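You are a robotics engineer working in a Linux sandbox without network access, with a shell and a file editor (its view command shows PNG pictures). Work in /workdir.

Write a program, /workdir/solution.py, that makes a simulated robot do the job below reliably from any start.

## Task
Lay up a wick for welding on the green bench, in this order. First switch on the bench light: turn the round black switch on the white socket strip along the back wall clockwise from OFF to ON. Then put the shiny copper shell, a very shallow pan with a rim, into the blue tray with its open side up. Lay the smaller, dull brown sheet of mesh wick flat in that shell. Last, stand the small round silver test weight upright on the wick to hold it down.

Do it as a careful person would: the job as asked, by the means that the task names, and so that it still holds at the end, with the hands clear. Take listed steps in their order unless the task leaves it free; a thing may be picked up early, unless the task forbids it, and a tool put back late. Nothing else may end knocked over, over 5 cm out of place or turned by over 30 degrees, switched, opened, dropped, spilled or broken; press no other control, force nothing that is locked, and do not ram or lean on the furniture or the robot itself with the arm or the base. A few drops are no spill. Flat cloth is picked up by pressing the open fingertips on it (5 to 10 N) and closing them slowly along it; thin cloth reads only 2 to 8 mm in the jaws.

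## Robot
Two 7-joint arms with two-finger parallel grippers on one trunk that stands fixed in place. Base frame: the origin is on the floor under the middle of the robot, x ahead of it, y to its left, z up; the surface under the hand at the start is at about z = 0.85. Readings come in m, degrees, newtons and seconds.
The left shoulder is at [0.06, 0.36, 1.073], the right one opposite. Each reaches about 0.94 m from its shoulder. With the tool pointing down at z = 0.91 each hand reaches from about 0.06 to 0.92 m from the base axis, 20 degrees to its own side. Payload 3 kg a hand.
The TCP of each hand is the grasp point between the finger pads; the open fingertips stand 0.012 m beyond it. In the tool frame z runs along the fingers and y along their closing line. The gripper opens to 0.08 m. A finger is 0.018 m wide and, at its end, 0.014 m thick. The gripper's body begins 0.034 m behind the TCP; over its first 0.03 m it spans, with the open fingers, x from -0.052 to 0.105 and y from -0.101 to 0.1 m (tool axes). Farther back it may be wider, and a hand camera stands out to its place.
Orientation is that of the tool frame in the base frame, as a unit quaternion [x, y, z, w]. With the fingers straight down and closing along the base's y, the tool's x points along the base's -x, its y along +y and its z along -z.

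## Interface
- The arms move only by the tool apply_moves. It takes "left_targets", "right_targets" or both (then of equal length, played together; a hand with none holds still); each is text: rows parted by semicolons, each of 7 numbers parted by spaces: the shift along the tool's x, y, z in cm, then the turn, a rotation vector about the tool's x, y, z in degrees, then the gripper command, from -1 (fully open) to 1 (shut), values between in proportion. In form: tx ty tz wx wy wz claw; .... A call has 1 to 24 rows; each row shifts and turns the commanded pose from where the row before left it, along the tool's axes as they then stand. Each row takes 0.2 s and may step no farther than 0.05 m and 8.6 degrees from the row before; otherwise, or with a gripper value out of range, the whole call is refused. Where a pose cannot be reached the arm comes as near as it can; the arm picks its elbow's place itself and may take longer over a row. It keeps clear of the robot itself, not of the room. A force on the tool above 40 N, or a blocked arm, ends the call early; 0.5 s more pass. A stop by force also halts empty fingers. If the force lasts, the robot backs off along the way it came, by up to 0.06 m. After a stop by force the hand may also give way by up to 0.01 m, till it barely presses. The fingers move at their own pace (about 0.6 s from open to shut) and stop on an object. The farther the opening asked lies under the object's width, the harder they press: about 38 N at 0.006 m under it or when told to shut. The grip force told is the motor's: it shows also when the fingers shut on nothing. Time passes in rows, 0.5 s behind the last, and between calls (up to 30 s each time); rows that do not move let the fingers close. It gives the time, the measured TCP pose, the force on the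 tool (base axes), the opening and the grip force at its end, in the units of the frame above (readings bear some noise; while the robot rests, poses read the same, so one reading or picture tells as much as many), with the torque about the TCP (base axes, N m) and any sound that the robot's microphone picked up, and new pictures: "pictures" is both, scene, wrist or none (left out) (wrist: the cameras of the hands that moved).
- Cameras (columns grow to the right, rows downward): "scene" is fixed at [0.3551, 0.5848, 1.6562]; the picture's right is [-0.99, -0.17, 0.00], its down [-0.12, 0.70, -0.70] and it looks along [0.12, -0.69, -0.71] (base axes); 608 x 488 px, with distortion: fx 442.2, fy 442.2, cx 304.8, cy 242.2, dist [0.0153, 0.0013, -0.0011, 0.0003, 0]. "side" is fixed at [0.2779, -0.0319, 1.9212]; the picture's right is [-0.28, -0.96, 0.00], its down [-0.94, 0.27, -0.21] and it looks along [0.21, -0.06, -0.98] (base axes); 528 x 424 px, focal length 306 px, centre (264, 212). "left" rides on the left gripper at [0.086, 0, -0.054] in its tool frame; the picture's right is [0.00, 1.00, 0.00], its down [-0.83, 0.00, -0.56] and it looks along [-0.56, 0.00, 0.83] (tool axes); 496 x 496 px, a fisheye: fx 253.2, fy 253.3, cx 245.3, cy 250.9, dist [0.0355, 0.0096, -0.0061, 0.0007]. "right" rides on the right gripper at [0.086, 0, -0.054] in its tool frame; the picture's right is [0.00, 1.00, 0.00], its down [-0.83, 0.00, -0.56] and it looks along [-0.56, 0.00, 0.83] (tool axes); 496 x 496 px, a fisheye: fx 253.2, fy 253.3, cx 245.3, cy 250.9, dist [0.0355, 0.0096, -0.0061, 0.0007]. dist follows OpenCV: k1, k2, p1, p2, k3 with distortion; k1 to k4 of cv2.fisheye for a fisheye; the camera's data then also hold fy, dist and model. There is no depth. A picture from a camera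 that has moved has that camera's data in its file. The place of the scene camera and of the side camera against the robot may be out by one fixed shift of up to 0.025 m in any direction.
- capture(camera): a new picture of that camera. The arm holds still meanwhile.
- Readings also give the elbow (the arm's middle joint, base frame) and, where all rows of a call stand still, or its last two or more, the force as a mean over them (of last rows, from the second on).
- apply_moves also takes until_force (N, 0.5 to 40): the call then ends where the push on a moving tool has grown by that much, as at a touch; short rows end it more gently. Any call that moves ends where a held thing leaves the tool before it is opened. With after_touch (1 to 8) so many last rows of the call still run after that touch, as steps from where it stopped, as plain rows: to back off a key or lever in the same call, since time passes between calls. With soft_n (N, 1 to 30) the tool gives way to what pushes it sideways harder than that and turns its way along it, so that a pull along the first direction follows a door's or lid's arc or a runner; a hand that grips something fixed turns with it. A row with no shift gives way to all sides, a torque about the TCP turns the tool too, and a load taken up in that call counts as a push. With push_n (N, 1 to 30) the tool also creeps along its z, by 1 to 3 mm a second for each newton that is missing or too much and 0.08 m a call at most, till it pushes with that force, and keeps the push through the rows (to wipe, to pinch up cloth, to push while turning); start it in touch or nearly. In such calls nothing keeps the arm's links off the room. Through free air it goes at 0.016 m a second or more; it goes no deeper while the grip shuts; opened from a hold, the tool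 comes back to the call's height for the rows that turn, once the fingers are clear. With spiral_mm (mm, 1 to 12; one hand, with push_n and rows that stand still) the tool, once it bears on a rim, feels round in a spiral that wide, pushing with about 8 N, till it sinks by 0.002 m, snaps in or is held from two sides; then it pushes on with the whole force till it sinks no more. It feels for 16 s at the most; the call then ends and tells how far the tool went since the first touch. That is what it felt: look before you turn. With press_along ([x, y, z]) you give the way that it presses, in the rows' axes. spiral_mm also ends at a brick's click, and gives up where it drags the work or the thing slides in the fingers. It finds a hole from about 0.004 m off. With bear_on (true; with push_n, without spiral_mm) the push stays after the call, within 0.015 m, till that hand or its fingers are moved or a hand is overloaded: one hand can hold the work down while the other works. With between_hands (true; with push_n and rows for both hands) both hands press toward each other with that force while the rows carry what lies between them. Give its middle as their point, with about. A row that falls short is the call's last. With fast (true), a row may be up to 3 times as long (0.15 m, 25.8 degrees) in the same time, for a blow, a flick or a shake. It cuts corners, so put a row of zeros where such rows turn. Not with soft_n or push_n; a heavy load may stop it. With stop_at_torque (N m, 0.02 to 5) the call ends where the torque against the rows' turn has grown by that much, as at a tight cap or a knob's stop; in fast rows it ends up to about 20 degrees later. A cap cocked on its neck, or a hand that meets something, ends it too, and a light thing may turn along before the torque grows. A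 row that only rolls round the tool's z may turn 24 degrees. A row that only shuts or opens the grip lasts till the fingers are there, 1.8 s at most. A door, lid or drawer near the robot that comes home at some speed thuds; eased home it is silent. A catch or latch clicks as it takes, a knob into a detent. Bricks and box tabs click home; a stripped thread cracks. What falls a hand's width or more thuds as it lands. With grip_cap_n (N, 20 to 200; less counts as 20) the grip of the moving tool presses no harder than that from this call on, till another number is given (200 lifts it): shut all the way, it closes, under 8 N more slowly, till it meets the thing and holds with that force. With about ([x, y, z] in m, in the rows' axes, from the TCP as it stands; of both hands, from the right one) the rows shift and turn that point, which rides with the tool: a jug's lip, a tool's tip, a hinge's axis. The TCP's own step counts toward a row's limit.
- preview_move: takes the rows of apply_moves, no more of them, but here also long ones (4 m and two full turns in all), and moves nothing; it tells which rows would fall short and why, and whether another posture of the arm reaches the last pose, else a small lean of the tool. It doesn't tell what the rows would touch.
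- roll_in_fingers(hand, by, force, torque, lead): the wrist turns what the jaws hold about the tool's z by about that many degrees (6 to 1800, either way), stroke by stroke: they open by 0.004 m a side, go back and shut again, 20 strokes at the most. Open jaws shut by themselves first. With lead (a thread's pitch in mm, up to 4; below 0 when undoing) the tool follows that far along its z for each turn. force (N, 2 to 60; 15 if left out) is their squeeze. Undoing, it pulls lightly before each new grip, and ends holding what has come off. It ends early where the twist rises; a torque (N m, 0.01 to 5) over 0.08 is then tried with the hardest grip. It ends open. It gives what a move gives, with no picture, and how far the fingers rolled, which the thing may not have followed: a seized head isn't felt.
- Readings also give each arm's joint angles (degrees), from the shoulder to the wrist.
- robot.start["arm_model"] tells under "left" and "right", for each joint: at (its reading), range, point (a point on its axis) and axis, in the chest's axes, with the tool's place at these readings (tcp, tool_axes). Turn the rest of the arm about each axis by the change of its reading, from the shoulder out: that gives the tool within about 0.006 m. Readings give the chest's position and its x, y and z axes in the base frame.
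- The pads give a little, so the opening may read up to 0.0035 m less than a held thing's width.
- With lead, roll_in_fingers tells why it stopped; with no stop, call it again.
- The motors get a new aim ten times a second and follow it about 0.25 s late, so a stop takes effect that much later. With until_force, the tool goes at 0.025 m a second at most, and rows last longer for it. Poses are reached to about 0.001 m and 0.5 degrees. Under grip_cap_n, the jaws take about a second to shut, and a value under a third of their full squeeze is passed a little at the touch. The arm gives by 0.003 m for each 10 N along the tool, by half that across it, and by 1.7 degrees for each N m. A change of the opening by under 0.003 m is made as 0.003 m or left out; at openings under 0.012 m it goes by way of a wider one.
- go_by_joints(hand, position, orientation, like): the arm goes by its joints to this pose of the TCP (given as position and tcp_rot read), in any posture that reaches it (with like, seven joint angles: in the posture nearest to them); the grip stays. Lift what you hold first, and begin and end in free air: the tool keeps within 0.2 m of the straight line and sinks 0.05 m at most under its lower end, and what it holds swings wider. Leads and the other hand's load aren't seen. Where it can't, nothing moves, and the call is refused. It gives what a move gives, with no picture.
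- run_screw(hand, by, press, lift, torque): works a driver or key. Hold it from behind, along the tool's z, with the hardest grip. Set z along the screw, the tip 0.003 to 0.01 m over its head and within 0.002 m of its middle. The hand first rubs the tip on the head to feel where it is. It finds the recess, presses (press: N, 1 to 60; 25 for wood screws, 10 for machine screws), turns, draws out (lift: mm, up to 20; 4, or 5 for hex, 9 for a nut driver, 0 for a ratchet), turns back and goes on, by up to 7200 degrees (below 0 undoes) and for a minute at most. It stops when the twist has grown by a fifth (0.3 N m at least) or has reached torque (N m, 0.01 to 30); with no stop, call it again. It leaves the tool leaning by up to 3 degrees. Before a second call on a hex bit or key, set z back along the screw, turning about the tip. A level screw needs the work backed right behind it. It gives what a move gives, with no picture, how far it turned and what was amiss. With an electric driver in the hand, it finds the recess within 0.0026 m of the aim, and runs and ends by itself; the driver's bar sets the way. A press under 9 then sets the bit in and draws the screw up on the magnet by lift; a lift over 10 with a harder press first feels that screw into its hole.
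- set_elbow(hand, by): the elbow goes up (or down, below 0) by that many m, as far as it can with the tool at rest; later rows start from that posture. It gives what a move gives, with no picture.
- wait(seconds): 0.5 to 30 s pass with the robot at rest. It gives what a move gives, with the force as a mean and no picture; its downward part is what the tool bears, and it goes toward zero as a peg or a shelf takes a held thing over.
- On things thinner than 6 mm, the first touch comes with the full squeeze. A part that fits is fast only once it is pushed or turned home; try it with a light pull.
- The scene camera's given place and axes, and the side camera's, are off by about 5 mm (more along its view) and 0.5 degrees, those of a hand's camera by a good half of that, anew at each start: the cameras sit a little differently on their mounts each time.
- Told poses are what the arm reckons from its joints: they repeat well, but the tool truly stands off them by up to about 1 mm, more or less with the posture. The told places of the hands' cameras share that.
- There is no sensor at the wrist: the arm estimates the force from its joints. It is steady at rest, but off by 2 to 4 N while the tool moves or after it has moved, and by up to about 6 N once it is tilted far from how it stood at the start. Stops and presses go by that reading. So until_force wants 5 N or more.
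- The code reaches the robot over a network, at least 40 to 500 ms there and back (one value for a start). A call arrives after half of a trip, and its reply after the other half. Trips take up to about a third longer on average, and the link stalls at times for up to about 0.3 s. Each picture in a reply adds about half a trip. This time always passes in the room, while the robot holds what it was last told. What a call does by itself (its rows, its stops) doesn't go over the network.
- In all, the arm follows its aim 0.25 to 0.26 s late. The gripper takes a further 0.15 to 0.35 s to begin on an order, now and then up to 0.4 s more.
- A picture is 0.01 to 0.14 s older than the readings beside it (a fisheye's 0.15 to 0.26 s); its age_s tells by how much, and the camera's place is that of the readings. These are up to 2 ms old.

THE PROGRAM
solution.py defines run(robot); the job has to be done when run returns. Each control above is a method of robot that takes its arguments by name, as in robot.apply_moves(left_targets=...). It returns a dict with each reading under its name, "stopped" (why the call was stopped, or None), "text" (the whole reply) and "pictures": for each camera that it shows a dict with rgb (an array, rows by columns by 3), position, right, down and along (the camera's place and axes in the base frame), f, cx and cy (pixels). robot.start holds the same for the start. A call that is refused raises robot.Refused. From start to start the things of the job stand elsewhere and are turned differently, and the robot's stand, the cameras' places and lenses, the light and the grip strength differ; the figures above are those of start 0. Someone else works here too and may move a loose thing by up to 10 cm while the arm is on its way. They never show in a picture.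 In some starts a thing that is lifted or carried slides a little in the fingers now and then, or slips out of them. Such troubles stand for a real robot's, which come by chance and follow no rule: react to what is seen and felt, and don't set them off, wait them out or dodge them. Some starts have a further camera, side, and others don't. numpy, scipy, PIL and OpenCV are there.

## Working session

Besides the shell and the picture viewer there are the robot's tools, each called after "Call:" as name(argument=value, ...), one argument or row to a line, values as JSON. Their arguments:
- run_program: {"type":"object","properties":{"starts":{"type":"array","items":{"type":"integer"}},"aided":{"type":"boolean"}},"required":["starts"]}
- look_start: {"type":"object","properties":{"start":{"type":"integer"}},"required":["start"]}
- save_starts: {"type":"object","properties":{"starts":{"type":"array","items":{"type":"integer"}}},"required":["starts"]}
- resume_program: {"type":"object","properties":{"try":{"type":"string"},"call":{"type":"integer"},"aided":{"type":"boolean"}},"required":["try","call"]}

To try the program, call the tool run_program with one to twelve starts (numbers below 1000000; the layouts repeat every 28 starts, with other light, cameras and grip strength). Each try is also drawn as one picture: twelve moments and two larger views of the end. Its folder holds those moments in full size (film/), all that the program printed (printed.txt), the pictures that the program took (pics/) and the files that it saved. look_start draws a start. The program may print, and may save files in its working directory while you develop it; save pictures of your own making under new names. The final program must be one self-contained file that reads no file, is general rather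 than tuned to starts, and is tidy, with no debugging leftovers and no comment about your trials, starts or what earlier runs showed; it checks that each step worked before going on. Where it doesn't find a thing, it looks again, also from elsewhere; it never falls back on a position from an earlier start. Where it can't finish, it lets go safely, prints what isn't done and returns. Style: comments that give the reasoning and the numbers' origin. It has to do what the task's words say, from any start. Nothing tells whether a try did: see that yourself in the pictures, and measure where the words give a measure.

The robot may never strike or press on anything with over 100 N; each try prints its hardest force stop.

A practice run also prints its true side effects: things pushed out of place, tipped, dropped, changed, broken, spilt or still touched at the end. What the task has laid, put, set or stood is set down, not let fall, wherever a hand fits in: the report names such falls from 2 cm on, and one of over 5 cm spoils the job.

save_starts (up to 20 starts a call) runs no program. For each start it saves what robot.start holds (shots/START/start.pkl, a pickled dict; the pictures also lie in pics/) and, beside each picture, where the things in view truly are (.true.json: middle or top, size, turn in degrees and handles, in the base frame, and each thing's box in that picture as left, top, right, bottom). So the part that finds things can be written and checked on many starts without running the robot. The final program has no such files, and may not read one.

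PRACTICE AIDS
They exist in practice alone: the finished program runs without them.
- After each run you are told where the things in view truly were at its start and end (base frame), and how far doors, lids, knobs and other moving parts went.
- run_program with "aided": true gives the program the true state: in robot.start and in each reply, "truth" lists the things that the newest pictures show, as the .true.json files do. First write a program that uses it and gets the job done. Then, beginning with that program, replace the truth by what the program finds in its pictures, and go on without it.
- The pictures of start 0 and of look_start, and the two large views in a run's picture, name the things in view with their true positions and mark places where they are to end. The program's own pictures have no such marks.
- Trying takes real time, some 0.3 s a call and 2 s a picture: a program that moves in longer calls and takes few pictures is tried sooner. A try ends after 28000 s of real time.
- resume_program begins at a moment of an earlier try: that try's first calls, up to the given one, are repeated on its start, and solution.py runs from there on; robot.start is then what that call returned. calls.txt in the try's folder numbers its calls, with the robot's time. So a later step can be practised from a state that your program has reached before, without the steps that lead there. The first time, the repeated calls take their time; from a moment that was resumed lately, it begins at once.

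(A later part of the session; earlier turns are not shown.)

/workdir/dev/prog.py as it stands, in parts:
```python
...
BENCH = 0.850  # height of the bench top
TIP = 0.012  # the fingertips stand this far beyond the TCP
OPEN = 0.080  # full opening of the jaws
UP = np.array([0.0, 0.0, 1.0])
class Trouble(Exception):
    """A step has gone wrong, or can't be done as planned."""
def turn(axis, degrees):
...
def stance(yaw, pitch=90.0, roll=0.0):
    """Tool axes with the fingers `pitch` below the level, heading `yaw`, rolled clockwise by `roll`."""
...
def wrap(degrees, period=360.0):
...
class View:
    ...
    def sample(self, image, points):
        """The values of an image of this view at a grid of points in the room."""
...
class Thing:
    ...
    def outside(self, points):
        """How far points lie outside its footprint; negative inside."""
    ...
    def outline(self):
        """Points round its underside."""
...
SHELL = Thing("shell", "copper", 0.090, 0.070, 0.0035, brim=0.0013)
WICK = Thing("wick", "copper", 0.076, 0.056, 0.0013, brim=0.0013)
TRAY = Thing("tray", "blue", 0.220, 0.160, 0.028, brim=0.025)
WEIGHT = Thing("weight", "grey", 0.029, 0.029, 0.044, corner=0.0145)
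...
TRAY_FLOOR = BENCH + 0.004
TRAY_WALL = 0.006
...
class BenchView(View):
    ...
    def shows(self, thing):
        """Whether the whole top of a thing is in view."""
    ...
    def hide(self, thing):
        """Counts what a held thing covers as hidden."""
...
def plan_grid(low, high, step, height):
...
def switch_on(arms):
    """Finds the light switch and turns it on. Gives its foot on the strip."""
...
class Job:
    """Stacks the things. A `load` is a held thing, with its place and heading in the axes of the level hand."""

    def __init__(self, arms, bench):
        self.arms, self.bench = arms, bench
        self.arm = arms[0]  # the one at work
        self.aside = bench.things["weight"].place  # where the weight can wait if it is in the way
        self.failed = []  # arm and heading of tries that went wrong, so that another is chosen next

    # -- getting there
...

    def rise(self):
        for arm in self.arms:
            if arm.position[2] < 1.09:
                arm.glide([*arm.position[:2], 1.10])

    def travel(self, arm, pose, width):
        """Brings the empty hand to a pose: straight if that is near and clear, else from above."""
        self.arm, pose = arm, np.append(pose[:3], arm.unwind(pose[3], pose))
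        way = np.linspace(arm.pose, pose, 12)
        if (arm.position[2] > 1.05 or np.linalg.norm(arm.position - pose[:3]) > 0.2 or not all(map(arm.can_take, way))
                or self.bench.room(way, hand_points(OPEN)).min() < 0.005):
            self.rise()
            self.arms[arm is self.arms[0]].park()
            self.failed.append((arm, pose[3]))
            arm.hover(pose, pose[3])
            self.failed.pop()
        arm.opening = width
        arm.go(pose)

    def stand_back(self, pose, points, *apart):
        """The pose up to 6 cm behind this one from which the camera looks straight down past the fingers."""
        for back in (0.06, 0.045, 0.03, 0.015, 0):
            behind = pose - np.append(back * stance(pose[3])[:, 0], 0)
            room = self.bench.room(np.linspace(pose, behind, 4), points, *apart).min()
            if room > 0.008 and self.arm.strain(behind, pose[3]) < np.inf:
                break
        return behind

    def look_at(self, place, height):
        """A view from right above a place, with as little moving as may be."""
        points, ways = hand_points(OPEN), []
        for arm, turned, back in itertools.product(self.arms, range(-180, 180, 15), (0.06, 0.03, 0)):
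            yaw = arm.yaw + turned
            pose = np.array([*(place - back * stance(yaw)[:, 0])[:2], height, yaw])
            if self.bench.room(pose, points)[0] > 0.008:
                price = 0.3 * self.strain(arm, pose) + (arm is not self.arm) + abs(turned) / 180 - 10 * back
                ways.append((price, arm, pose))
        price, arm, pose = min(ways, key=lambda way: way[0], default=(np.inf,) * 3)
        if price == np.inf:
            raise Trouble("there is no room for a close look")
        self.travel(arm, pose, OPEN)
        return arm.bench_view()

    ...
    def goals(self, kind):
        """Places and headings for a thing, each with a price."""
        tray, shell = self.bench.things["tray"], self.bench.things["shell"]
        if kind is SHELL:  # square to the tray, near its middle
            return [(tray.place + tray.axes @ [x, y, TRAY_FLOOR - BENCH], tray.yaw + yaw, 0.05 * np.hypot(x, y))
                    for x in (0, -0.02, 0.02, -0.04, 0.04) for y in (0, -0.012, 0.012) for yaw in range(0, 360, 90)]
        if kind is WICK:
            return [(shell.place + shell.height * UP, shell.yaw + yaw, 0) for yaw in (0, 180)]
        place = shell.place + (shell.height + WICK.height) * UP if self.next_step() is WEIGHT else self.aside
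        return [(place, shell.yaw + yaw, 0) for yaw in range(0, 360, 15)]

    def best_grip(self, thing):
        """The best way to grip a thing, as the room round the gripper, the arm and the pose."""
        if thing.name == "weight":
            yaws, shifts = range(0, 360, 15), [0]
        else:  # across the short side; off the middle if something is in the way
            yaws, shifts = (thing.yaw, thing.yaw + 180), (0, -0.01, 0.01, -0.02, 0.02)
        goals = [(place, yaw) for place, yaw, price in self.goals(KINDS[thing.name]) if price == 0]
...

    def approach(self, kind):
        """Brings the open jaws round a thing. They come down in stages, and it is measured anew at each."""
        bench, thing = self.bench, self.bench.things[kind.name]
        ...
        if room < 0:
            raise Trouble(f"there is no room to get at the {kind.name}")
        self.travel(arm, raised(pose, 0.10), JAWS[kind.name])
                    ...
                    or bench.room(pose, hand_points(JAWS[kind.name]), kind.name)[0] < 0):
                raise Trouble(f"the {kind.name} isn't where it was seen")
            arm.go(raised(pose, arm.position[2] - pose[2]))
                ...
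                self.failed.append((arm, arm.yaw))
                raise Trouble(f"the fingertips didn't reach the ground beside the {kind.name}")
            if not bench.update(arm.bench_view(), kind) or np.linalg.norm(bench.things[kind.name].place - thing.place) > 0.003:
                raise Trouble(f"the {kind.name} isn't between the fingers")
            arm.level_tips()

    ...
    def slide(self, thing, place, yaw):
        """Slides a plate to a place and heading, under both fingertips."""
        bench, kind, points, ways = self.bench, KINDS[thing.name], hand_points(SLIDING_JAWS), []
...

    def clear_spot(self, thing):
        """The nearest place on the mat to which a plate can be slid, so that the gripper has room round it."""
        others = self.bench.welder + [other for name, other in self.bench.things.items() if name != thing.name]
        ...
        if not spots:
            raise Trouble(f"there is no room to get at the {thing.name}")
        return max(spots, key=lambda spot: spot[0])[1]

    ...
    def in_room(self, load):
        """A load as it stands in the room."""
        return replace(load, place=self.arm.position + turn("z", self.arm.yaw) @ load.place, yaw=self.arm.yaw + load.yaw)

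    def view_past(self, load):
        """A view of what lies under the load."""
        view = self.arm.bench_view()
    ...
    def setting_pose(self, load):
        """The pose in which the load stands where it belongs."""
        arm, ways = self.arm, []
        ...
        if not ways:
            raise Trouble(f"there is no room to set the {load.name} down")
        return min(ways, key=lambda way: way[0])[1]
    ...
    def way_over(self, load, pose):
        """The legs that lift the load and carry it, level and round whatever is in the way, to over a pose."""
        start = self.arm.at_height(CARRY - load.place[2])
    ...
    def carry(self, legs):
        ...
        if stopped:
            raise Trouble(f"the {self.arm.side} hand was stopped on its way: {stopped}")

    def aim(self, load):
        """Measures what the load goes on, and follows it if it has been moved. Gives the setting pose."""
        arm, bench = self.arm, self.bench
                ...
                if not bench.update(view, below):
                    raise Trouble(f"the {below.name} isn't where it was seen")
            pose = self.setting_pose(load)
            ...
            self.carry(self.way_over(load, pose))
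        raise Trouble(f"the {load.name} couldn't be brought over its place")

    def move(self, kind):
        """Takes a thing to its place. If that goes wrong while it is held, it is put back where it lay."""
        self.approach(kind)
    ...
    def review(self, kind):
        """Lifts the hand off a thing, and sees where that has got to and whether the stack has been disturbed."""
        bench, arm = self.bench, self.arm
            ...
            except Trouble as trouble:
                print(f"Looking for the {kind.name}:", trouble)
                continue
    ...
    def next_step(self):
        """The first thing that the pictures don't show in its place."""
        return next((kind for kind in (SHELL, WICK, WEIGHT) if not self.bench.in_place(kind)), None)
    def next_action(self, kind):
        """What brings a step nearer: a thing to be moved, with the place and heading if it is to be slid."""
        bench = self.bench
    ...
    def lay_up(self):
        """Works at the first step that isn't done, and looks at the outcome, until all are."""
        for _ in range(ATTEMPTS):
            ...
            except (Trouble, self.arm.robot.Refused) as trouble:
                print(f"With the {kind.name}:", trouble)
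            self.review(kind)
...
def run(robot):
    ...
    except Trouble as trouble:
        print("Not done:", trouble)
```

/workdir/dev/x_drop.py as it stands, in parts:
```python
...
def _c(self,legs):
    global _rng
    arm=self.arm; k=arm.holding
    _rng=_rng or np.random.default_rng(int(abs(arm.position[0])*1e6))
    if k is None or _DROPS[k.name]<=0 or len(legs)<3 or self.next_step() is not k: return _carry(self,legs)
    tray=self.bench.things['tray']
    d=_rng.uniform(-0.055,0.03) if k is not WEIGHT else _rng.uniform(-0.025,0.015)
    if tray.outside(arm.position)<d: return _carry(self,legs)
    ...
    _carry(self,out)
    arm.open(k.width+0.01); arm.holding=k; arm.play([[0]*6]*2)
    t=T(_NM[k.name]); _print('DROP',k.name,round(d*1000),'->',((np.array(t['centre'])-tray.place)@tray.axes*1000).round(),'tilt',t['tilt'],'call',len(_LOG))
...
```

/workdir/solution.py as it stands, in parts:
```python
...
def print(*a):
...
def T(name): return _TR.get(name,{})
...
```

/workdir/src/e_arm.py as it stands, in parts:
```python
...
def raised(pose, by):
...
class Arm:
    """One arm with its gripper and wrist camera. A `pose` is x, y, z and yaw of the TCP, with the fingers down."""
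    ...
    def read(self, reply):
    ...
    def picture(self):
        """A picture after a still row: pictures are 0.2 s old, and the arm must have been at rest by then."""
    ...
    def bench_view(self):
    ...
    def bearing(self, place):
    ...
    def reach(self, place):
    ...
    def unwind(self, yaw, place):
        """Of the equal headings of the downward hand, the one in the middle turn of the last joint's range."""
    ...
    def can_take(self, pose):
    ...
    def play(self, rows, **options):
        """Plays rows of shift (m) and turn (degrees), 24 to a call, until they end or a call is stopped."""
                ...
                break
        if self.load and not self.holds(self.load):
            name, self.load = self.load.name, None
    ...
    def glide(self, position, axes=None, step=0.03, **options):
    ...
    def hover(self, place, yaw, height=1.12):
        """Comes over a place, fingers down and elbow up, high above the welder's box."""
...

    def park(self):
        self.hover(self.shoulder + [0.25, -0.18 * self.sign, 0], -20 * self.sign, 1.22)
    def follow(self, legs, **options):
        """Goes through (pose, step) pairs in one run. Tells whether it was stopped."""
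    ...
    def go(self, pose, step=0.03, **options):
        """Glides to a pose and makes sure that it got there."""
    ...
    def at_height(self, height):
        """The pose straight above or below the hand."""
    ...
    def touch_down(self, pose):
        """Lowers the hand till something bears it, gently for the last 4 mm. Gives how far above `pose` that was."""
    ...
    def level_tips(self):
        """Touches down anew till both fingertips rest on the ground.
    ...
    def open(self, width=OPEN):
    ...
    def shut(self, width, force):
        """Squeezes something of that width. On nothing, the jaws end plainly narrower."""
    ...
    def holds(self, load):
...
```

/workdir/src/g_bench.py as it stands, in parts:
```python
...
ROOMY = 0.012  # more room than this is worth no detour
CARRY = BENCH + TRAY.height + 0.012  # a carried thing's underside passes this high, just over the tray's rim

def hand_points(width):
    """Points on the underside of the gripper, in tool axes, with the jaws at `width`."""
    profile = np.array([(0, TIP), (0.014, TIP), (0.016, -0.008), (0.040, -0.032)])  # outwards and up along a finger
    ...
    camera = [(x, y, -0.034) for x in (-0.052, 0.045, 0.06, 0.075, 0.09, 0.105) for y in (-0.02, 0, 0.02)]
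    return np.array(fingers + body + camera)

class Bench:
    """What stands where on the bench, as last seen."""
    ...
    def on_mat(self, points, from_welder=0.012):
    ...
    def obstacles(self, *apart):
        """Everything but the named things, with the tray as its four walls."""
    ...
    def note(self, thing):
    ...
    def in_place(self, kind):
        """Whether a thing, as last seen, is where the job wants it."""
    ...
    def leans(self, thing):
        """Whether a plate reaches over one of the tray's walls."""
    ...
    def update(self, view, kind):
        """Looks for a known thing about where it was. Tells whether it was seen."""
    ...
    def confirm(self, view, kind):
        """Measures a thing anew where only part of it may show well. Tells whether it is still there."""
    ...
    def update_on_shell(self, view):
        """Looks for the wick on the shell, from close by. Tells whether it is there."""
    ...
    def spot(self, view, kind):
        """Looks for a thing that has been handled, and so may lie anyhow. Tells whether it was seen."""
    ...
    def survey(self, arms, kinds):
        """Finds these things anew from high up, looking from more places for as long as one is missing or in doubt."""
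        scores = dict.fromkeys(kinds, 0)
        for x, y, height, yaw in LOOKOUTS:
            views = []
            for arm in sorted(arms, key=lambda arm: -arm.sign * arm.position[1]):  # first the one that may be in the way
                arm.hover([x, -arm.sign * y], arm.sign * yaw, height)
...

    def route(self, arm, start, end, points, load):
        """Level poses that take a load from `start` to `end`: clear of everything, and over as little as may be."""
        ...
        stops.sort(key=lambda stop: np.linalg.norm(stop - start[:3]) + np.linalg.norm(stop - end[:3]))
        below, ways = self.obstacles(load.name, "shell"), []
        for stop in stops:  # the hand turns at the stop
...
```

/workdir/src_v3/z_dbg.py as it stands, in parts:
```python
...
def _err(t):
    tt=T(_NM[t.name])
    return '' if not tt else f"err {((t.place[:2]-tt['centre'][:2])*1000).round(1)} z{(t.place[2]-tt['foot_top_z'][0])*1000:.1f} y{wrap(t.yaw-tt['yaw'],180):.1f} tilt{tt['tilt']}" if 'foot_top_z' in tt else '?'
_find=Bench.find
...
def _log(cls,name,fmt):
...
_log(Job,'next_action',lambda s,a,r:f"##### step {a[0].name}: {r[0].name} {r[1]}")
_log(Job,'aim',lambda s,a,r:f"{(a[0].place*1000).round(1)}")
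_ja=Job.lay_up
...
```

```bash
cd /workdir && python - <<'E'
s=open('src/e_arm.py').read()
s=s.replace('if self.load and not self.holds(self.load):','if self.load and (not self.holds(self.load) or "left the tool" in str(reply["stopped"])):')
open('src/e_arm.py','w').write(s)
E
cat > src/h_job.py <<'E'
# ---------------------------------------------------------------------------------------------- the job

JAWS = {"shell": OPEN, "wick": 0.070, "weight": 0.056}  # the opening that each thing is approached with
SLIDING_JAWS = 0.016  # tips this far apart both fit on the wick, and can still turn it
SQUEEZE = {"shell": 20, "wick": 20, "weight": 40}  # N; the thin parts get the lightest grip there is
GRIP_HEIGHT = {"shell": TIP, "wick": TIP, "weight": 0.020}  # the TCP above the thing's underside
KINDS = {kind.name: kind for kind in (TRAY, SHELL, WICK, WEIGHT)}
LOOKING = BENCH + 0.085  # the TCP's height for a close look, with the fingertips well above the weight
# A toppled weight is gripped with the hand at the first pitch and let go at the second; each leaves the gripper's
# body 1 cm over the mat. It is then 20 degrees from upright, half of what it rights itself from.
RIGHTING_PITCHES = (68, 138)
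ATTEMPTS = 45  # three moves do the job; the rest is for things that slip or are moved


def righting_points():
    """What hand and wrist sweep through while they stand the weight up, in the axes of the level hand."""
    wrist = list(itertools.product((-0.1, 0, 0.1), (-0.12, 0, 0.12), (-0.16, -0.26)))
    points = np.vstack([hand_points(JAWS["weight"]), wrist])
    return np.vstack([points @ stance(0, pitch).T @ stance(0) for pitch in np.linspace(*RIGHTING_PITCHES, 3)])


class Job:
    """Stacks the things. A `load` is a held thing, with its place and heading in the axes of the level hand."""

    def __init__(self, arms, bench):
        self.arms, self.bench = arms, bench
        self.arm = arms[0]  # the one at work
        self.aside = []  # places and headings for the weight while it can't go on the wick
        self.weight_home = bench.things["weight"].place
        self.tried = []  # arm and heading of each try since the last that worked, so that others get their turn

    # -- getting there

    def strain(self, arm, pose):
        tries = sum(arm is other and abs(wrap(pose[3] - yaw)) < 30 for other, yaw in self.tried)
        return arm.strain(pose, pose[3]) + 0.4 * tries

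    def travel(self, arm, pose, width):
        """Brings the empty hand to a pose: straight if that is near and clear, else from above.

        A large turn goes by way of above too, since that gives the arm a fresh posture.
        """
        self.arm, pose = arm, np.append(pose[:3], arm.unwind(pose[3], pose))
        way = np.linspace(arm.pose, pose, 12)
        near = arm.position[2] < 1.05 and np.linalg.norm(arm.position - pose[:3]) < 0.2 and abs(arm.yaw - pose[3]) < 35
        if not (near and all(map(arm.can_take, way)) and self.bench.room(way, hand_points(OPEN)).min() > 0.005):
            for each in self.arms:
                each.rise()
            self.arms[arm is self.arms[0]].park()
            arm.hover(pose, pose[3])
        arm.opening = width
        arm.go(pose)

    def stand_back(self, pose, points, *apart):
        """The pose up to 6 cm behind this one from which the camera looks straight down past the fingers."""
        for back in (0.06, 0.045, 0.03, 0.015, 0):
            behind = pose - np.append(back * stance(pose[3])[:, 0], 0)
            room = self.bench.room(np.linspace(pose, behind, 4), points, *apart).min()
            if room > 0.008 and self.arm.strain(behind, pose[3]) < np.inf:
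                break
        return behind

    def look_at(self, place, height):
        """A view from right above a place, with as little moving as may be."""
        points, ways = hand_points(OPEN), []
        for arm, turned, back in itertools.product(self.arms, range(-180, 180, 15), (0.06, 0.03, 0)):
            yaw = arm.yaw + turned
            pose = np.array([*(place - back * stance(yaw)[:, 0])[:2], height, yaw])
            if self.bench.room(pose, points)[0] > 0.008:
                price = 0.3 * self.strain(arm, pose) + (arm is not self.arm) + abs(turned) / 180 - 10 * back
                ways.append((price, arm, pose))
        price, arm, pose = min(ways, key=lambda way: way[0], default=(np.inf,) * 3)
        if price == np.inf:
            raise Trouble("there is no room for a close look")
        self.travel(arm, pose, OPEN)
        return arm.bench_view()

    # -- taking

    def goes_on_stack(self, thing):
        return thing.name == self.next_step().name and not thing.toppled

    def goals(self, thing):
        """Places and headings for a thing, each with a price."""
        tray, shell = self.bench.things["tray"], self.bench.things["shell"]
        if thing.name == "shell":  # square to the tray, near its middle
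            return [(tray.place + tray.axes @ [x, y, TRAY_FLOOR - BENCH], tray.yaw + yaw, 0.05 * np.hypot(x, y))
                    for x in (0, -0.02, 0.02, -0.04, 0.04) for y in (0, -0.012, 0.012) for yaw in range(0, 360, 90)]
        if thing.name == "wick":
            return [(shell.place + shell.height * UP, shell.yaw + yaw, 0) for yaw in (0, 180)]
        if thing.toppled:
            return self.aside
        place = shell.place + (shell.height + WICK.height) * UP if self.goes_on_stack(thing) else self.weight_home
        return [(place, shell.yaw + yaw, 0) for yaw in range(0, 360, 15)]

    def best_grip(self, thing):
        """The best way to grip a thing, as the room round the gripper, the arm and the pose."""
        if thing.toppled:  # across it, or end to end
            turns, shifts = range(0, 360, 90), (0, -0.005, 0.005)
        elif thing.name == "weight":
            turns, shifts = range(0, 360, 15), [0]
        else:  # across the short side; off the middle if something is in the way
            turns, shifts = (0, 180), (0, -0.01, 0.01, -0.02, 0.02)
        goals = [(place, heading) for place, heading, price in self.goals(thing) if price == 0]
        points, ways = hand_points(JAWS[thing.name]), []
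        for turned, shift in itertools.product(turns, shifts):
            yaw = thing.yaw + turned
            pose = np.append(thing.place + shift * stance(yaw)[:, 0] + GRIP_HEIGHT[thing.name] * UP, yaw)
            room = min(self.bench.room(pose, points, thing.name)[0], ROOMY)
            for arm in self.arms:
                strain = self.strain(arm, pose) + min(
                    arm.strain(place, heading + turned) + abs(arm.unwind(heading + turned, place) - arm.unwind(yaw, pose)) / 300
                    for place, heading in goals)
                ways.append((0.002 * strain + 0.15 * abs(shift) - room, room, arm, pose))
        price, *way = min(ways, key=lambda way: way[0])
        return way if price < np.inf else (-np.inf, None, None)

    def approach(self, kind, arm, pose):
        """Brings the open jaws round a thing. They come down in stages, and it is measured anew at each."""
        bench, thing = self.bench, self.bench.things[kind.name]
        self.tried.append((arm, pose[3]))
        self.travel(arm, raised(pose, 0.10), JAWS[kind.name])
        for height in (0.04, 0) if kind is WEIGHT else (0.04, 0.008, 0):  # from lower down, its top is seen edge-on
            view, first = arm.bench_view(), height == 0.04
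            for other in (TRAY, WEIGHT) if first else ():
                known = bench.things[other.name]
                if other is not kind and view.shows(known) and known.outside(arm.position) < 0.15:
                    bench.update(view, other)
            seen = bench.confirm(view, kind) if kind is WEIGHT and not first else bench.update(view, kind)
            before, thing = thing, bench.things[kind.name]
            turned = wrap(thing.yaw - before.yaw, 360 if thing.toppled else 180)
            pose = np.append(thing.place + turn("z", turned) @ (pose[:3] - before.place), pose[3] + turned)
            if (not seen or thing.toppled != before.toppled or abs(turned) > (15 if thing.toppled else 6)
                    or np.linalg.norm(thing.place - before.place) > (0.015 if first else 0.007)
                    or bench.room(pose, hand_points(JAWS[kind.name]), kind.name)[0] < 0):
                raise Trouble(f"the {kind.name} isn't where it was seen")
            arm.go(raised(pose, arm.position[2] - pose[2]))
            if first:
                arm.go(raised(pose, height))
            elif height or kind is WEIGHT:
                arm.go(raised(pose, height), step=0.01, until_force=8)
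        if kind is not WEIGHT:  # thin things are gripped with the tips on the ground
            if abs(arm.touch_down(pose)) > 0.0025:
                raise Trouble(f"the fingertips didn't reach the ground beside the {kind.name}")
            if not bench.update(arm.bench_view(), kind) or np.linalg.norm(bench.things[kind.name].place - thing.place) > 0.003:
                raise Trouble(f"the {kind.name} isn't between the fingers")
            arm.level_tips()

    def grip(self, load):
        arm = self.arm
        arm.shut(load.span, SQUEEZE[load.name])
        if not arm.holds(load):
            arm.opening = arm.width  # the tips may stand on it, so they are lifted before they part
            arm.glide(arm.position + 0.006 * UP)
            arm.open(JAWS[load.name])
            raise Trouble(f"the jaws didn't close on the {load.name}")
        arm.load = load

    # -- carrying and setting down

    def in_room(self, load):
        """A load as it stands in the room."""
        return replace(load, place=self.arm.position + turn("z", self.arm.yaw) @ load.place, yaw=self.arm.yaw + load.yaw)

    def view_past(self, load):
        """A view of what lies under the load."""
        view = self.arm.bench_view()
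        view.hide(self.in_room(load))
        return view

    def setting_pose(self, load):
        """The pose in which the load stands where it belongs."""
        arm, points, ways = self.arm, hand_points(JAWS[load.name], load), []
        for place, heading, price in self.goals(load):
            yaw = heading - load.yaw
            position = place - turn("z", yaw) @ load.place
            pose = np.append(position, arm.unwind(yaw, position))
            room = self.bench.room(pose, points, "shell", "wick", load.name)[0]
            # The hand comes to this place twice more, so it is worth some way to keep far from the welder.
            welder = min(min(part.outside(position) for part in self.bench.welder[:2]), 0.15)
            price += 0.002 * arm.strain(position, yaw) + 0.00003 * abs(pose[3] - arm.yaw) - 0.1 * welder
            if room > 0.002 and price < np.inf:
                ways.append((price - min(room, ROOMY) - 0.004 * self.is_over(pose), pose))
        if not ways:
            raise Trouble(f"there is no room to set the {load.name} down")
        return min(ways, key=lambda way: way[0])[1]

    def is_over(self, pose):
        return np.linalg.norm(pose[:2] - self.arm.position[:2]) < 0.008 and abs(pose[3] - self.arm.yaw) < 5

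    def way_over(self, load, pose):
        """The legs that lift the load and carry it, level and round whatever is in the way, to over a pose."""
        start = self.arm.at_height(CARRY - load.place[2])
        corners = self.bench.route(self.arm, start, raised(pose, start[2] - pose[2]), load)
        return [(start, 0.015), *((corner, 0.04) for corner in corners)]

    def carry(self, legs):
        stopped = self.arm.follow(legs)
        if stopped:
            raise Trouble(f"the {self.arm.side} hand was stopped on its way: {stopped}")

    def aim(self, load):
        """Measures what the load goes on, and follows it if it has been moved. Gives the setting pose."""
        arm, bench = self.arm, self.bench
        below = TRAY if load.name == "shell" else SHELL
        for _ in range(3):
            if self.goes_on_stack(load) and not bench.confirm(self.view_past(load), below):
                arm.go(self.stand_back(arm.pose, hand_points(load.span, load), load.name))
                view = self.view_past(load)
                bench.update(view, TRAY)
                if not bench.update(view, below):
                    raise Trouble(f"the {below.name} isn't where it was seen")
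            pose = self.setting_pose(load)
            if self.is_over(pose):
                return pose
            self.carry(self.way_over(load, pose))
        raise Trouble(f"the {load.name} couldn't be brought over its place")

    def move(self, kind):
        """Takes a thing to its place. If that goes wrong while it is held, it is put back where it lay."""
        room, arm, pose = self.best_grip(self.bench.things[kind.name])
        if room < 0:
            raise Trouble(f"there is no room to get at the {kind.name}")
        self.approach(kind, arm, pose)
        thing, source = self.bench.things[kind.name], arm.pose
        along = ((thing.place - arm.position) @ turn("z", arm.yaw))[0]  # the jaws will centre and square it
        load = replace(thing, place=np.array([along, 0, -GRIP_HEIGHT[kind.name]]), yaw=90 * round((thing.yaw - arm.yaw) / 90))
        legs = self.way_over(load, self.setting_pose(load))
        self.grip(load)
        try:
            self.carry(legs)
            arm.touch_down(self.aim(load))
        except Trouble:
            if arm.load:
                try:
                    self.carry(self.way_over(load, source))
                finally:
                    if arm.load:
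                        arm.touch_down(arm.at_height(source[2]))
            raise
        finally:
            self.bench.note(self.in_room(load))
            arm.open(load.span + 0.010)

    # -- putting right what has been dropped

    def slide(self, thing, place, yaw):
        """Slides a plate to a place and heading, under both fingertips."""
        bench, points, ways = self.bench, hand_points(SLIDING_JAWS), []
        turned = wrap(yaw - thing.yaw, 180)
        enough = 0.04 if bench.leans(thing) else ROOMY  # pressed near the wall that it leans on, it would push the tray
        for heading, x, y in itertools.product(range(0, 360, 15), (0, -0.01, 0.01, -0.02, 0.02), (0, -0.015, 0.015)):
            touch = thing.axes @ [x, y, thing.height + TIP]
            start = np.append(thing.place + touch, heading)
            end = np.append(np.append(place[:2], thing.place[2]) + turn("z", turned) @ touch, heading + turned)
            if thing.outside(start[:3] + np.outer([-0.015, 0.015], stance(heading)[:, 1])).max() < -0.009:
                room = min(bench.room(np.linspace(start, end, 5), points, "shell", "wick").min(), enough)
                for arm in self.arms:
                    if arm.can_take([*end[:3], arm.unwind(heading, start) + turned]):
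                        strain = self.strain(arm, start) + (arm is not self.arm) + abs(wrap(heading - arm.yaw)) / 180
                        ways.append((0.2 * np.hypot(x, y) + 0.002 * strain - room, room, arm, start, end))
        price, room, arm, start, end = min(ways, key=lambda way: way[0], default=(np.inf, 0, None, None, None))
        if price == np.inf or room < 0.002:
            raise Trouble(f"there is no room to slide the {thing.name}")
        self.tried.append((arm, start[3]))
        self.travel(arm, raised(start, LOOKING - start[2]), SLIDING_JAWS)
        arm.go(raised(start, 0.035), until_force=8)
        arm.touch_down(start)
        view = arm.bench_view()
        between = arm.position + plan_grid((-0.008, -0.004), (0.008, 0.004), 0.002, TIP) @ arm.axes.T
        if np.nanmean(view.sample(view.maps["copper"], between)) < 0.3:  # the bare tips would stick or take the tray along
            raise Trouble(f"the {thing.name} isn't under the fingertips")
        arm.follow([(arm.pose + (end - start), 0.004)], push_n=4)
        bench.note(replace(thing, place=place, yaw=thing.yaw + turned))

    def clear_spot(self, thing):
        """The nearest place on the mat to which a plate can be slid, so that the gripper has room round it."""
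        others = self.bench.welder + [other for name, other in self.bench.things.items() if name != thing.name]
        gaps = [min(other.outside(thing.outline()).min(), 0.002) for other in others]
        spots = []
        for length, heading in itertools.product((0.03, 0.05, 0.07, 0.09, 0.12), range(0, 360, 15)):
            way = [replace(thing, place=thing.place + turn("z", heading)[:, 0] * far) for far in np.arange(length, 0, -0.01)]
            rim = np.vstack([step.outline() for step in way])
            if (self.bench.on_mat(way[0].outline()).all() and all(other.outside(way[0].outline()).min() > 0.008 for other in others)
                    and all(other.outside(rim).min() > gap - 0.001 for other, gap in zip(others, gaps))):
                spots.append((min(self.best_grip(way[0])[0], ROOMY) - 0.05 * length, way[0].place))
        if not spots:
            raise Trouble(f"there is no room to get at the {thing.name}")
        return max(spots, key=lambda spot: spot[0])[1]

    def righting_pose(self, arm, weight, spare=0.0):
        """The grip from which an arm can stand the toppled weight up, or None. The camera has to face its foot."""
        pose = np.append(weight.place - 0.002 * weight.axes[:, 0] + GRIP_HEIGHT["weight"] * UP, weight.yaw + 180)
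        # Leaning sideways at middling reach, every joint stays 20 degrees or more from its ends.
        sideways = abs(wrap(arm.sign * (pose[3] - arm.bearing(pose)) - 90)) < 35
        if sideways and abs(arm.reach(pose) - 0.57) < 0.11 - spare and self.bench.room(pose, righting_points(), "weight") > 0.006 + spare:
            return pose

    def stand_up(self):
        """Stands the toppled weight up. Where that can't be done, it first lays it somewhere better."""
        bench, weight = self.bench, self.bench.things["weight"]
        ways = [(arm, self.righting_pose(arm, weight)) for arm in self.arms]
        arm, pose = next((way for way in ways if way[1] is not None), (None, None))
        if arm is None:
            places = plan_grid(bench.low + 0.07, bench.high - 0.03, 0.04, BENCH).reshape(-1, 3)
            spots = ((arm, replace(weight, place=place, yaw=arm.bearing(place) - arm.sign * twist))
                     for place in sorted(places[bench.on_mat(places)], key=lambda place: np.linalg.norm(place - weight.place))
                     for arm in self.arms for twist in (75, 90, 105))
            good = ((spot.place, spot.yaw, 0) for arm, spot in spots if self.righting_pose(arm, spot, 0.015) is not None)
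            self.aside = list(itertools.islice(good, 20))
            if not self.aside:
                raise Trouble("there is no room to stand the weight up")
            return self.move(WEIGHT)
        self.approach(WEIGHT, arm, pose)
        behind = GRIP_HEIGHT["weight"] - weight.height / 2  # how far the TCP is from the weight's axis
        pivot, yaw, (first, last) = arm.position - behind * UP, arm.yaw, RIGHTING_PITCHES

        def lean(pitch, lift, **options):
            axes = stance(yaw, pitch)
            return arm.glide(pivot + lift * UP - behind * axes[:, 2], axes, **options)["stopped"]

        try:
            lean(first, 0)
            self.grip(replace(weight, yaw=0))
            if lean(first, 0.015) or lean(last, 0.015):
                raise Trouble("the hand was stopped while it turned the weight")
            lean(last, 0.006, step=0.001, until_force=10)  # the rim of its foot touches at a lift of 7 mm
            bench.note(replace(WEIGHT, place=pivot))
        finally:
            arm.open(JAWS["weight"])
            arm.glide([*arm.position[:2], LOOKING], stance(yaw), step=0.008)

    # -- checking and deciding

    def review(self, kind):
        """Lifts the hand off a thing, and sees where that has got to and whether the stack has been disturbed."""
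        bench, arm = self.bench, self.arm
        if arm.position[2] < LOOKING - 0.005:
            arm.glide(arm.position + 0.02 * UP, step=0.005)
            arm.glide([*arm.position[:2], max(LOOKING, arm.position[2])])
        place = bench.things[kind.name].place
        for middle, height in ((place, LOOKING), (place, LOOKING + 0.085), (bench.things["shell"].place, LOOKING)):
            try:
                view = self.look_at(middle, height)
            except Trouble as trouble:
                print(f"Looking for the {kind.name}:", trouble)
                continue
            for lower in (TRAY, SHELL):
                if lower is not kind and not bench.confirm(view, lower) and view.shows(bench.things[lower.name]):
                    bench.update(view, lower)
            if bench.spot(view, kind):
                if kind is WEIGHT and bench.in_place(WICK):
                    view.hide(bench.things["weight"])
                    bench.update_on_shell(view)
                return
        bench.survey(self.arms, [TRAY, kind])

    def next_step(self):
        """The first thing that the pictures don't show in its place."""
        return next((kind for kind in (SHELL, WICK, WEIGHT) if not self.bench.in_place(kind)), None)

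    def next_action(self, kind):
        """What brings a step nearer: a thing to be moved, with the place and heading if it is to be slid."""
        bench = self.bench
        tray, shell, wick, weight = (bench.things[name] for name in KINDS)
        if kind is WEIGHT or tray.outside(weight.place) < 0:
            return WEIGHT, None
        thing = bench.things[kind.name]
        stuck = bench.leans(thing) or self.best_grip(thing)[0] < 0.003
        if kind is WICK and shell.outside(wick.outline()).min() < -0.004:
            return WICK, (shell.place, shell.yaw)
        if kind is WICK and stuck and tray.outside(wick.place) < -TRAY_WALL / 2:  # each gets one half of the tray
            half = 0.052 * tray.axes[:, 0] * np.sign((wick.place - shell.place) @ tray.axes[:, 0])
            if np.linalg.norm((shell.place - tray.place + half)[:2]) > 0.01:
                return SHELL, (tray.place - half, tray.yaw)
            return WICK, (tray.place + half, tray.yaw)
        over_shell = np.append(shell.place + (shell.height + TIP) * UP, shell.yaw)
        cramped = bench.room([over_shell, over_shell + [0, 0, 0, 180]], hand_points(JAWS["wick"]), "shell", "wick").max() < 0.004
        if tray.outside(shell.place) < -TRAY_WALL / 2 and (kind is SHELL or cramped):
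            return SHELL, (tray.place, shell.yaw + wrap(tray.yaw - shell.yaw, 90))
        return kind, (self.clear_spot(thing), thing.yaw) if stuck else None

    def lay_up(self):
        """Works at the first step that isn't done, and looks at the outcome, until all are."""
        for _ in range(ATTEMPTS):
            step = kind = self.next_step()
            if step is None:
                return
            try:
                kind, goal = self.next_action(step)
                if goal:
                    self.slide(self.bench.things[kind.name], *goal)
                elif self.bench.things[kind.name].toppled:
                    self.stand_up()
                else:
                    self.move(kind)
                self.tried = []
            except Trouble as trouble:
                print(f"With the {kind.name}:", trouble)
            self.review(kind)
            if kind is not step:
                self.review(step)
        if self.next_step():
            raise Trouble("too many tries have gone wrong")


def run(robot):
    arms = [Arm(robot, "left"), Arm(robot, "right")]
    steps = ["the light switched on", "the shell in the tray", "the wick in the shell", "the weight upright on the wick"]
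    done, job = 0, None
    try:
        bench = Bench(switch_on(arms))
        done = 1
        bench.survey(arms, KINDS.values())
        job = Job(arms, bench)
        job.lay_up()
    except Trouble as trouble:
        print("Giving up:", trouble)
    if job:
        done += (SHELL, WICK, WEIGHT, None).index(job.next_step())
    try:
        for arm in arms:
            arm.rise()
    except Trouble as trouble:
        print("Clearing the hands:", trouble)
    print("Not done: " + ", ".join(steps[done:]) if steps[done:] else "Done: " + ", ".join(steps))
E
python - <<'E'
def sub(path,pairs):
    s=open(path).read()
    for a,b in pairs:
        assert s.count(a)==1,(path,a,s.count(a))
        s=s.replace(a,b)
    open(path,'w').write(s)
sub('/workdir/src/e_arm.py',[('''    def park(self):''','''    def rise(self):
        if self.position[2] < 1.07:
            self.glide([*self.position[:2], 1.10])

    def park(self):''')])
sub('/workdir/src/g_bench.py',[
('''def hand_points(width):
    """Points on the underside of the gripper, in tool axes, with the jaws at `width`."""''','''def hand_points(width, load=None):
    """Points on the underside of the gripper and its load, in tool axes, with the jaws at `width`."""'''),
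('''    return np.array(fingers + body + camera)''','''    return np.array([*fingers, *body, *camera, *(load.outline() @ stance(0) if load else [])])'''),
('def route(self, arm, start, end, points, load):','def route(self, arm, start, end, load):'),
('below, ways = self.obstacles(load.name, "shell"), []','points, below, ways = hand_points(load.span, load), self.obstacles(load.name, "shell"), []'),
('''        scores = dict.fromkeys(kinds, 0)
''','''        scores = dict.fromkeys(kinds, 0)
        for arm in arms:
            arm.rise()
'''),
])
sub('/workdir/dev/x_drop.py',[('k=arm.holding','k=arm.load'),('self.next_step() is not k','not self.goes_on_stack(k)'),('k is not WEIGHT','k.name!="weight"'),('arm.open(k.width+0.01); arm.holding=k; arm.play','arm.open(k.span+0.01); arm.play')])
E
cat > dev/x_topple.py <<'E'
# practice only: let the weight go while it moves, until it topples
_carry=Job.carry; _LEFT=[12]; _rng=None
def _c(self,legs):
    global _rng
    arm=self.arm; k=arm.load
    _rng=_rng or np.random.default_rng(int(abs(arm.position[0])*1e6))
    if k is None or k.name!='weight' or k.toppled or _LEFT[0]<=0 or len(legs)<3 or not self.goes_on_stack(k): return _carry(self,legs)
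    _LEFT[0]-=1
    tray=self.bench.things['tray']
    _carry(self,legs)
    where=_rng.choice(['in','in','wall','out'])
    ax=_rng.integers(2); sg=_rng.choice([-1,1]); half=np.array([0.104,0.074,0])
    d=tray.axes[:,ax]*sg; o=tray.axes[:,1-ax]*_rng.uniform(-0.04,0.04)
    goal=tray.place+o+d*(half[ax]+{'in':-0.035,'wall':-0.009,'out':0.016}[where])
    if not self.bench.on_mat(goal+d*0.06,0.06) or goal[0]+d[0]*0.15<0.24: d=-d; goal=tray.place+o+d*(half[ax]-0.009)
    goal[2]=arm.position[2]
    if self.bench.room(np.append(goal,arm.yaw),hand_points(0.05),'weight')[0]<0.008: goal[:2]=tray.place[:2]+o[:2]
    arm.go(np.append(goal,arm.yaw))
    yaw=arm.yaw
    arm.glide(arm.position+0.02*UP); arm.glide(arm.position,arm.axes@turn('y',-30 if where!='wall' else -12))
    arm.open(0.056); arm.play([[0]*6]*10); arm.glide(arm.position+0.02*UP,stance(yaw)); arm.picture()
    t=T('test weight'); _print('DROP',where,((np.array(t['centre'])-tray.place)@tray.axes*1000).round(),'tilt',t['tilt'],'yaw',round(wrap(t['yaw']-tray.yaw)),'call',len(_LOG)-1)
    if t['tilt']>20: _LEFT[0]-=6
    raise Trouble('dropped')
Job.carry=_c
E
python - <<'E'
s=open('/workdir/src/z_dbg.py').read()
s=s.replace("y{wrap(t.yaw-tt['yaw'],180):.1f} tilt{tt['tilt']}\"","y{wrap(t.yaw-tt['yaw'],180):.1f} tilt{tt['tilt']} {'LYING' if t.toppled else ''}\"")
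s=s.replace("_log(Job,'aim'","_log(Bench,'confirm',lambda s,a,r:f\"{a[1].name} {r} \"+_err(s.things[a[1].name]))\n_log(Job,'aim'")
open('/workdir/src/z_dbg.py','w').write(s)
E
sh dev/build.sh "src/z_dbg.py dev/x_topple.py"; python -m pyflakes dev/prog.py 2>&1 | head; python -c "import ast;ast.parse(open('solution.py').read())"
```

```text
python3.13: No module named pyflakes
```

Call:
run_program(
  starts=[2,5],
  aided=true,
)

```text
start 2: the program ran to its end; ended at 404 s after 239 calls; force stops 0; side effects: weight tipped; picture: runs/024_start2/film.png
truly, at the start (base frame, m): wick bench light switch middle [0.929, 0.03, 1.05], turned to 0.0 degrees (shut 0.0, open 90.0); clean shell middle [0.4, -0.141, 0.852], turned -108.0 degrees; wick tray top [0.496, 0.205, 0.854], turned 44.0 degrees; mesh wick middle [0.436, -0.006, 0.851], turned -177.0 degrees; test weight middle [0.291, 0.099, 0.872], turned 86.0 degrees; spot welder lever middle [0.673, -0.451, 1.172], turned to -0.0 degrees (shut 0.0, open 75.0); spot welder ram middle [0.635, -0.4, 1.049], slid to -0.0 (shut 0.0, open 0.04); spot welder power switch middle [0.548, -0.17, 0.91], turned to 0.0 degrees (shut 0.0, open 90.0); wick tray middle [0.496, 0.205, 0.864], turned 44.0 degrees; mesh roll middle [0.76, -0.042, 1.6], turned -87.0 degrees
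truly, at the end (base frame, m): wick bench light switch middle [0.929, 0.03, 1.05], turned to 90.0 degrees (shut 0.0, open 90.0); clean shell middle [0.524, 0.193, 0.856], turned -62.0 degrees; wick tray top [0.532, 0.184, 0.854], turned 30.0 degrees; mesh wick middle [0.523, 0.194, 0.858], turned 118.0 degrees; test weight middle [0.478, 0.108, 0.869], turned 30.0 degrees; wick tray middle [0.532, 0.184, 0.864], turned 30.0 degrees; spot welder power switch middle [0.548, -0.17, 0.91], turned to 0.0 degrees (shut 0.0, open 90.0); hand brush middle [0.29, -0.761, 0.889], turned 90.0 degrees; spot welder lever middle [0.673, -0.451, 1.172], turned to -0.0 degrees (shut 0.0, open 75.0); spot welder ram middle [0.635, -0.4, 1.049], slid to -0.0 (shut 0.0, open 0.04); powder spoon middle [0.39, -0.68, 0.857], turned -10.0 degrees; powder cup middle [0.43, -0.77, 0.888], turned 90.0 degrees
truly, parts that move: wick bench light switch turns from 0 (shut) to 90 (open) degrees: 0 at the start, 0 to 90 on the way, 90 at the end; spot welder lever turns from 0 (shut) to 75 (open) degrees: -0 at the start, -0 to -0 on the way, -0 at the end; spot welder ram slides from 0 (shut) to 40 (open) mm: -0 at the start, -0 to -0 on the way, -0 at the end; spot welder power switch turns from 0 (shut) to 90 (open) degrees: 0 at the start, 0 to 0 on the way, 0 at the end; wick bench shells drawer slides from 0 (shut) to 384 (open) mm: 0 at the start, 0 to 0 on the way, 0 at the end; wick bench powder drawer slides from 0 (shut) to 384 (open) mm: 0 at the start, 0 to 0 on the way, 0 at the end
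move of the right arm was refused: it found no way there; nothing moved
Looking for the weight: a move of the right arm was refused: it found no way there; nothing moved
Looking for the weight: a move of the right arm was refused: it found no way there; nothing moved
DROP in [-87. -52.  19.] tilt 90 yaw -9 call 170
With the weight: dropped
With the weight: the weight isn't where it was seen
With the weight: the jaws didn't close on the weight
With the weight: there is no room to get at the weight
With the weight: there is no room to get at the weight
With the weight: there is no room to get at the weight
With the weight: there is no room to get at the weight
With the weight: there is no room to get at the weight
With the weight: there is no room to get at the weight
With the weight: there is no room to get at the weight
With the weight: there is no room to get at the weight
With the weight: there is no room to get at the weight
With the weight: there is no room to get at the weight
With the weight: there is no room to get at the weight
With the weight: there is no room to get at the weight
With the weight: there is no room to get at the weight
With the weight: there is no room to get at the weight
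With the weight: there is no room to get at the weight
With the weight: there is no room to get at the weight
With the weight: there is no room to get at the weight
With the weight: there is no room to get at the weight
With the weight: there is no room to get at the weight
With the weight: there is no room to get at the weight
With the weight: there is no room to get at the weight
With the weight: there is no room to get at the weight
With the weight: there is no room to get at the weight
With the weight: there is no room to get at the weight
With the weight: there is no room to get at the weight
With the weight: there is no room to get at the weight
With the weight: there is no room to get at the weight
With the weight: there is no room to get at the weight
With the weight: there is no room to get at the weight
With the weight: there is no room to get at the weight
With the weight: there is no room to get at the weight
With the weight: there is no room to get at the weight
With the weight: there is no room to get at the weight
With the weight: there is no room to get at the weight
END wick [-1.4 -0.4  2. ] yaw 0 tilt 0 | weight [ 54.8 -80.1  11. ] tilt 90 | shell [-2. 12. -8.] 0
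Giving up: too many tries have gone wrong
Not done: the weight upright on the wick

start 5: the program ran to its end; ended at 583 s after 325 calls; force stops 0; side effects: none; picture: runs/024_start5/film.png
truly, at the start (base frame, m): wick bench light switch middle [0.929, -0.02, 1.05], turned to 0.0 degrees (shut 0.0, open 90.0); clean shell middle [0.316, -0.227, 0.852], turned -1.0 degrees; wick tray top [0.502, 0.122, 0.854], turned -108.0 degrees; mesh wick middle [0.351, 0.144, 0.851], turned -178.0 degrees; test weight middle [0.324, 0.22, 0.872], turned -94.0 degrees; spot welder ram middle [0.635, -0.45, 1.049], slid to -0.0 (shut 0.0, open 0.04); spot welder lever middle [0.673, -0.501, 1.172], turned to -0.0 degrees (shut 0.0, open 75.0); spot welder power switch middle [0.548, -0.22, 0.91], turned to 0.0 degrees (shut 0.0, open 90.0); mesh roll middle [0.76, 0.12, 1.6], turned -91.0 degrees; wick tray middle [0.502, 0.122, 0.864], turned -108.0 degrees
truly, at the end (base frame, m): wick bench light switch middle [0.929, -0.02, 1.05], turned to 90.0 degrees (shut 0.0, open 90.0); clean shell middle [0.483, 0.12, 0.856], turned -23.0 degrees; wick tray top [0.488, 0.116, 0.854], turned -102.0 degrees; mesh wick middle [0.483, 0.119, 0.858], turned 159.0 degrees; test weight middle [0.483, 0.121, 0.881], turned 165.0 degrees; wick tray middle [0.488, 0.116, 0.864], turned -102.0 degrees; contact thermometer middle [0.375, 0.764, 0.862], turned 70.0 degrees; spot welder power switch middle [0.548, -0.22, 0.91], turned to 0.0 degrees (shut 0.0, open 90.0)
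truly, parts that move: wick bench light switch turns from 0 (shut) to 90 (open) degrees: 0 at the start, 0 to 90 on the way, 90 at the end; spot welder ram slides from 0 (shut) to 40 (open) mm: -0 at the start, -0 to -0 on the way, -0 at the end; spot welder lever turns from 0 (shut) to 75 (open) degrees: -0 at the start, -0 to -0 on the way, -0 at the end; spot welder power switch turns from 0 (shut) to 90 (open) degrees: 0 at the start, 0 to 0 on the way, 0 at the end; wick bench shells drawer slides from 0 (shut) to 384 (open) mm: 0 at the start, 0 to 0 on the way, 0 at the end
DROP in [-42. -59.  19.] tilt 90 yaw -82 call 101
With the weight: dropped
With the weight: the jaws didn't close on the weight
DROP in [-30.  23.  31.] tilt 0 yaw -89 call 191
With the weight: dropped
DROP wall [-59. -42.  19.] tilt 90 yaw 15 call 208
With the weight: dropped
With the weight: there is no room to get at the weight
With the weight: there is no room to get at the weight
With the weight: the weight isn't where it was seen
END wick [ 0.4 -0.9  2. ] yaw 2 tilt 0 | weight [-0.8  1.8 23. ] tilt 0 | shell [-3. -6. -8.] 0
Done: the light switched on, the shell in the tray, the wick in the shell, the weight upright on the wick
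```

```bash
cd /workdir && head -12 runs/024_start2/printed.txt | cut -c1-150; n=$(grep -n "DROP in" runs/024_start2/trace.txt | head -1 | cut -d: -f1); sed -n "$((n-12)),$((n+75))p" runs/024_start2/trace.txt | grep -v "fit " | cut -c1-170
```

```text
DROP wall [ 71. -26.  19.] tilt 90 yaw 5 call 89
With the weight: dropped
With the weight: the weight isn't where it was seen
With the weight: the weight isn't where it was seen
With the weight: a move of the right arm was refused: it found no way there; nothing moved
Looking for the weight: a move of the right arm was refused: it found no way there; nothing moved
Looking for the weight: a move of the right arm was refused: it found no way there; nothing moved
DROP in [-87. -52.  19.] tilt 90 yaw -9 call 170
With the weight: dropped
With the weight: the weight isn't where it was seen
With the weight: the jaws didn't close on the weight
With the weight: there is no room to get at the weightsed: invalid option -- '1'
Usage: sed [OPTION]... {script-only-if-no-other-script} [input-file]...

  -n, --quiet, --silent
                 suppress automatic printing of pattern space
      --debug
                 annotate program execution
  -e script, --expression=script
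                 add the script to the commands to be executed
  -f script-file, --file=script-file
                 add the contents of script-file to the commands to be executed
  --follow-symlinks
                 follow symlinks when processing in place
  -i[SUFFIX], --in-place[=SUFFIX]
                 edit files in place (makes backup if SUFFIX supplied)
  -l N, --line-length=N
                 specify the desired line-wrap length for the 'l' command
  --posix
                 disable all GNU extensions.
  -E, -r, --regexp-extended
                 use extended regular expressions in the script
                 (for portability use POSIX -E).
  -s, --separate
                 consider files as separate rather than as a single,
                 continuous long stream.
      --sandbox
                 operate in sandbox mode (disable e/r/w commands).
  -u, --unbuffered
                 load minimal amounts of data from the input files and flush
                 the output buffers more often
  -z, --null-data
                 separate lines by NUL characters
      --help     display this help and exit
      --version  output version information and exit

If no -e, --expression, -f, or --file option is given, then the first
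non-option argument is taken as the sed script to interpret.  All
remaining arguments are names of input files; if no input files are
specified, then the standard input is read.

GNU sed home page: <https://www.gnu.org/software/sed/>.
General help using GNU software: <https://www.gnu.org/gethelp/>.
```

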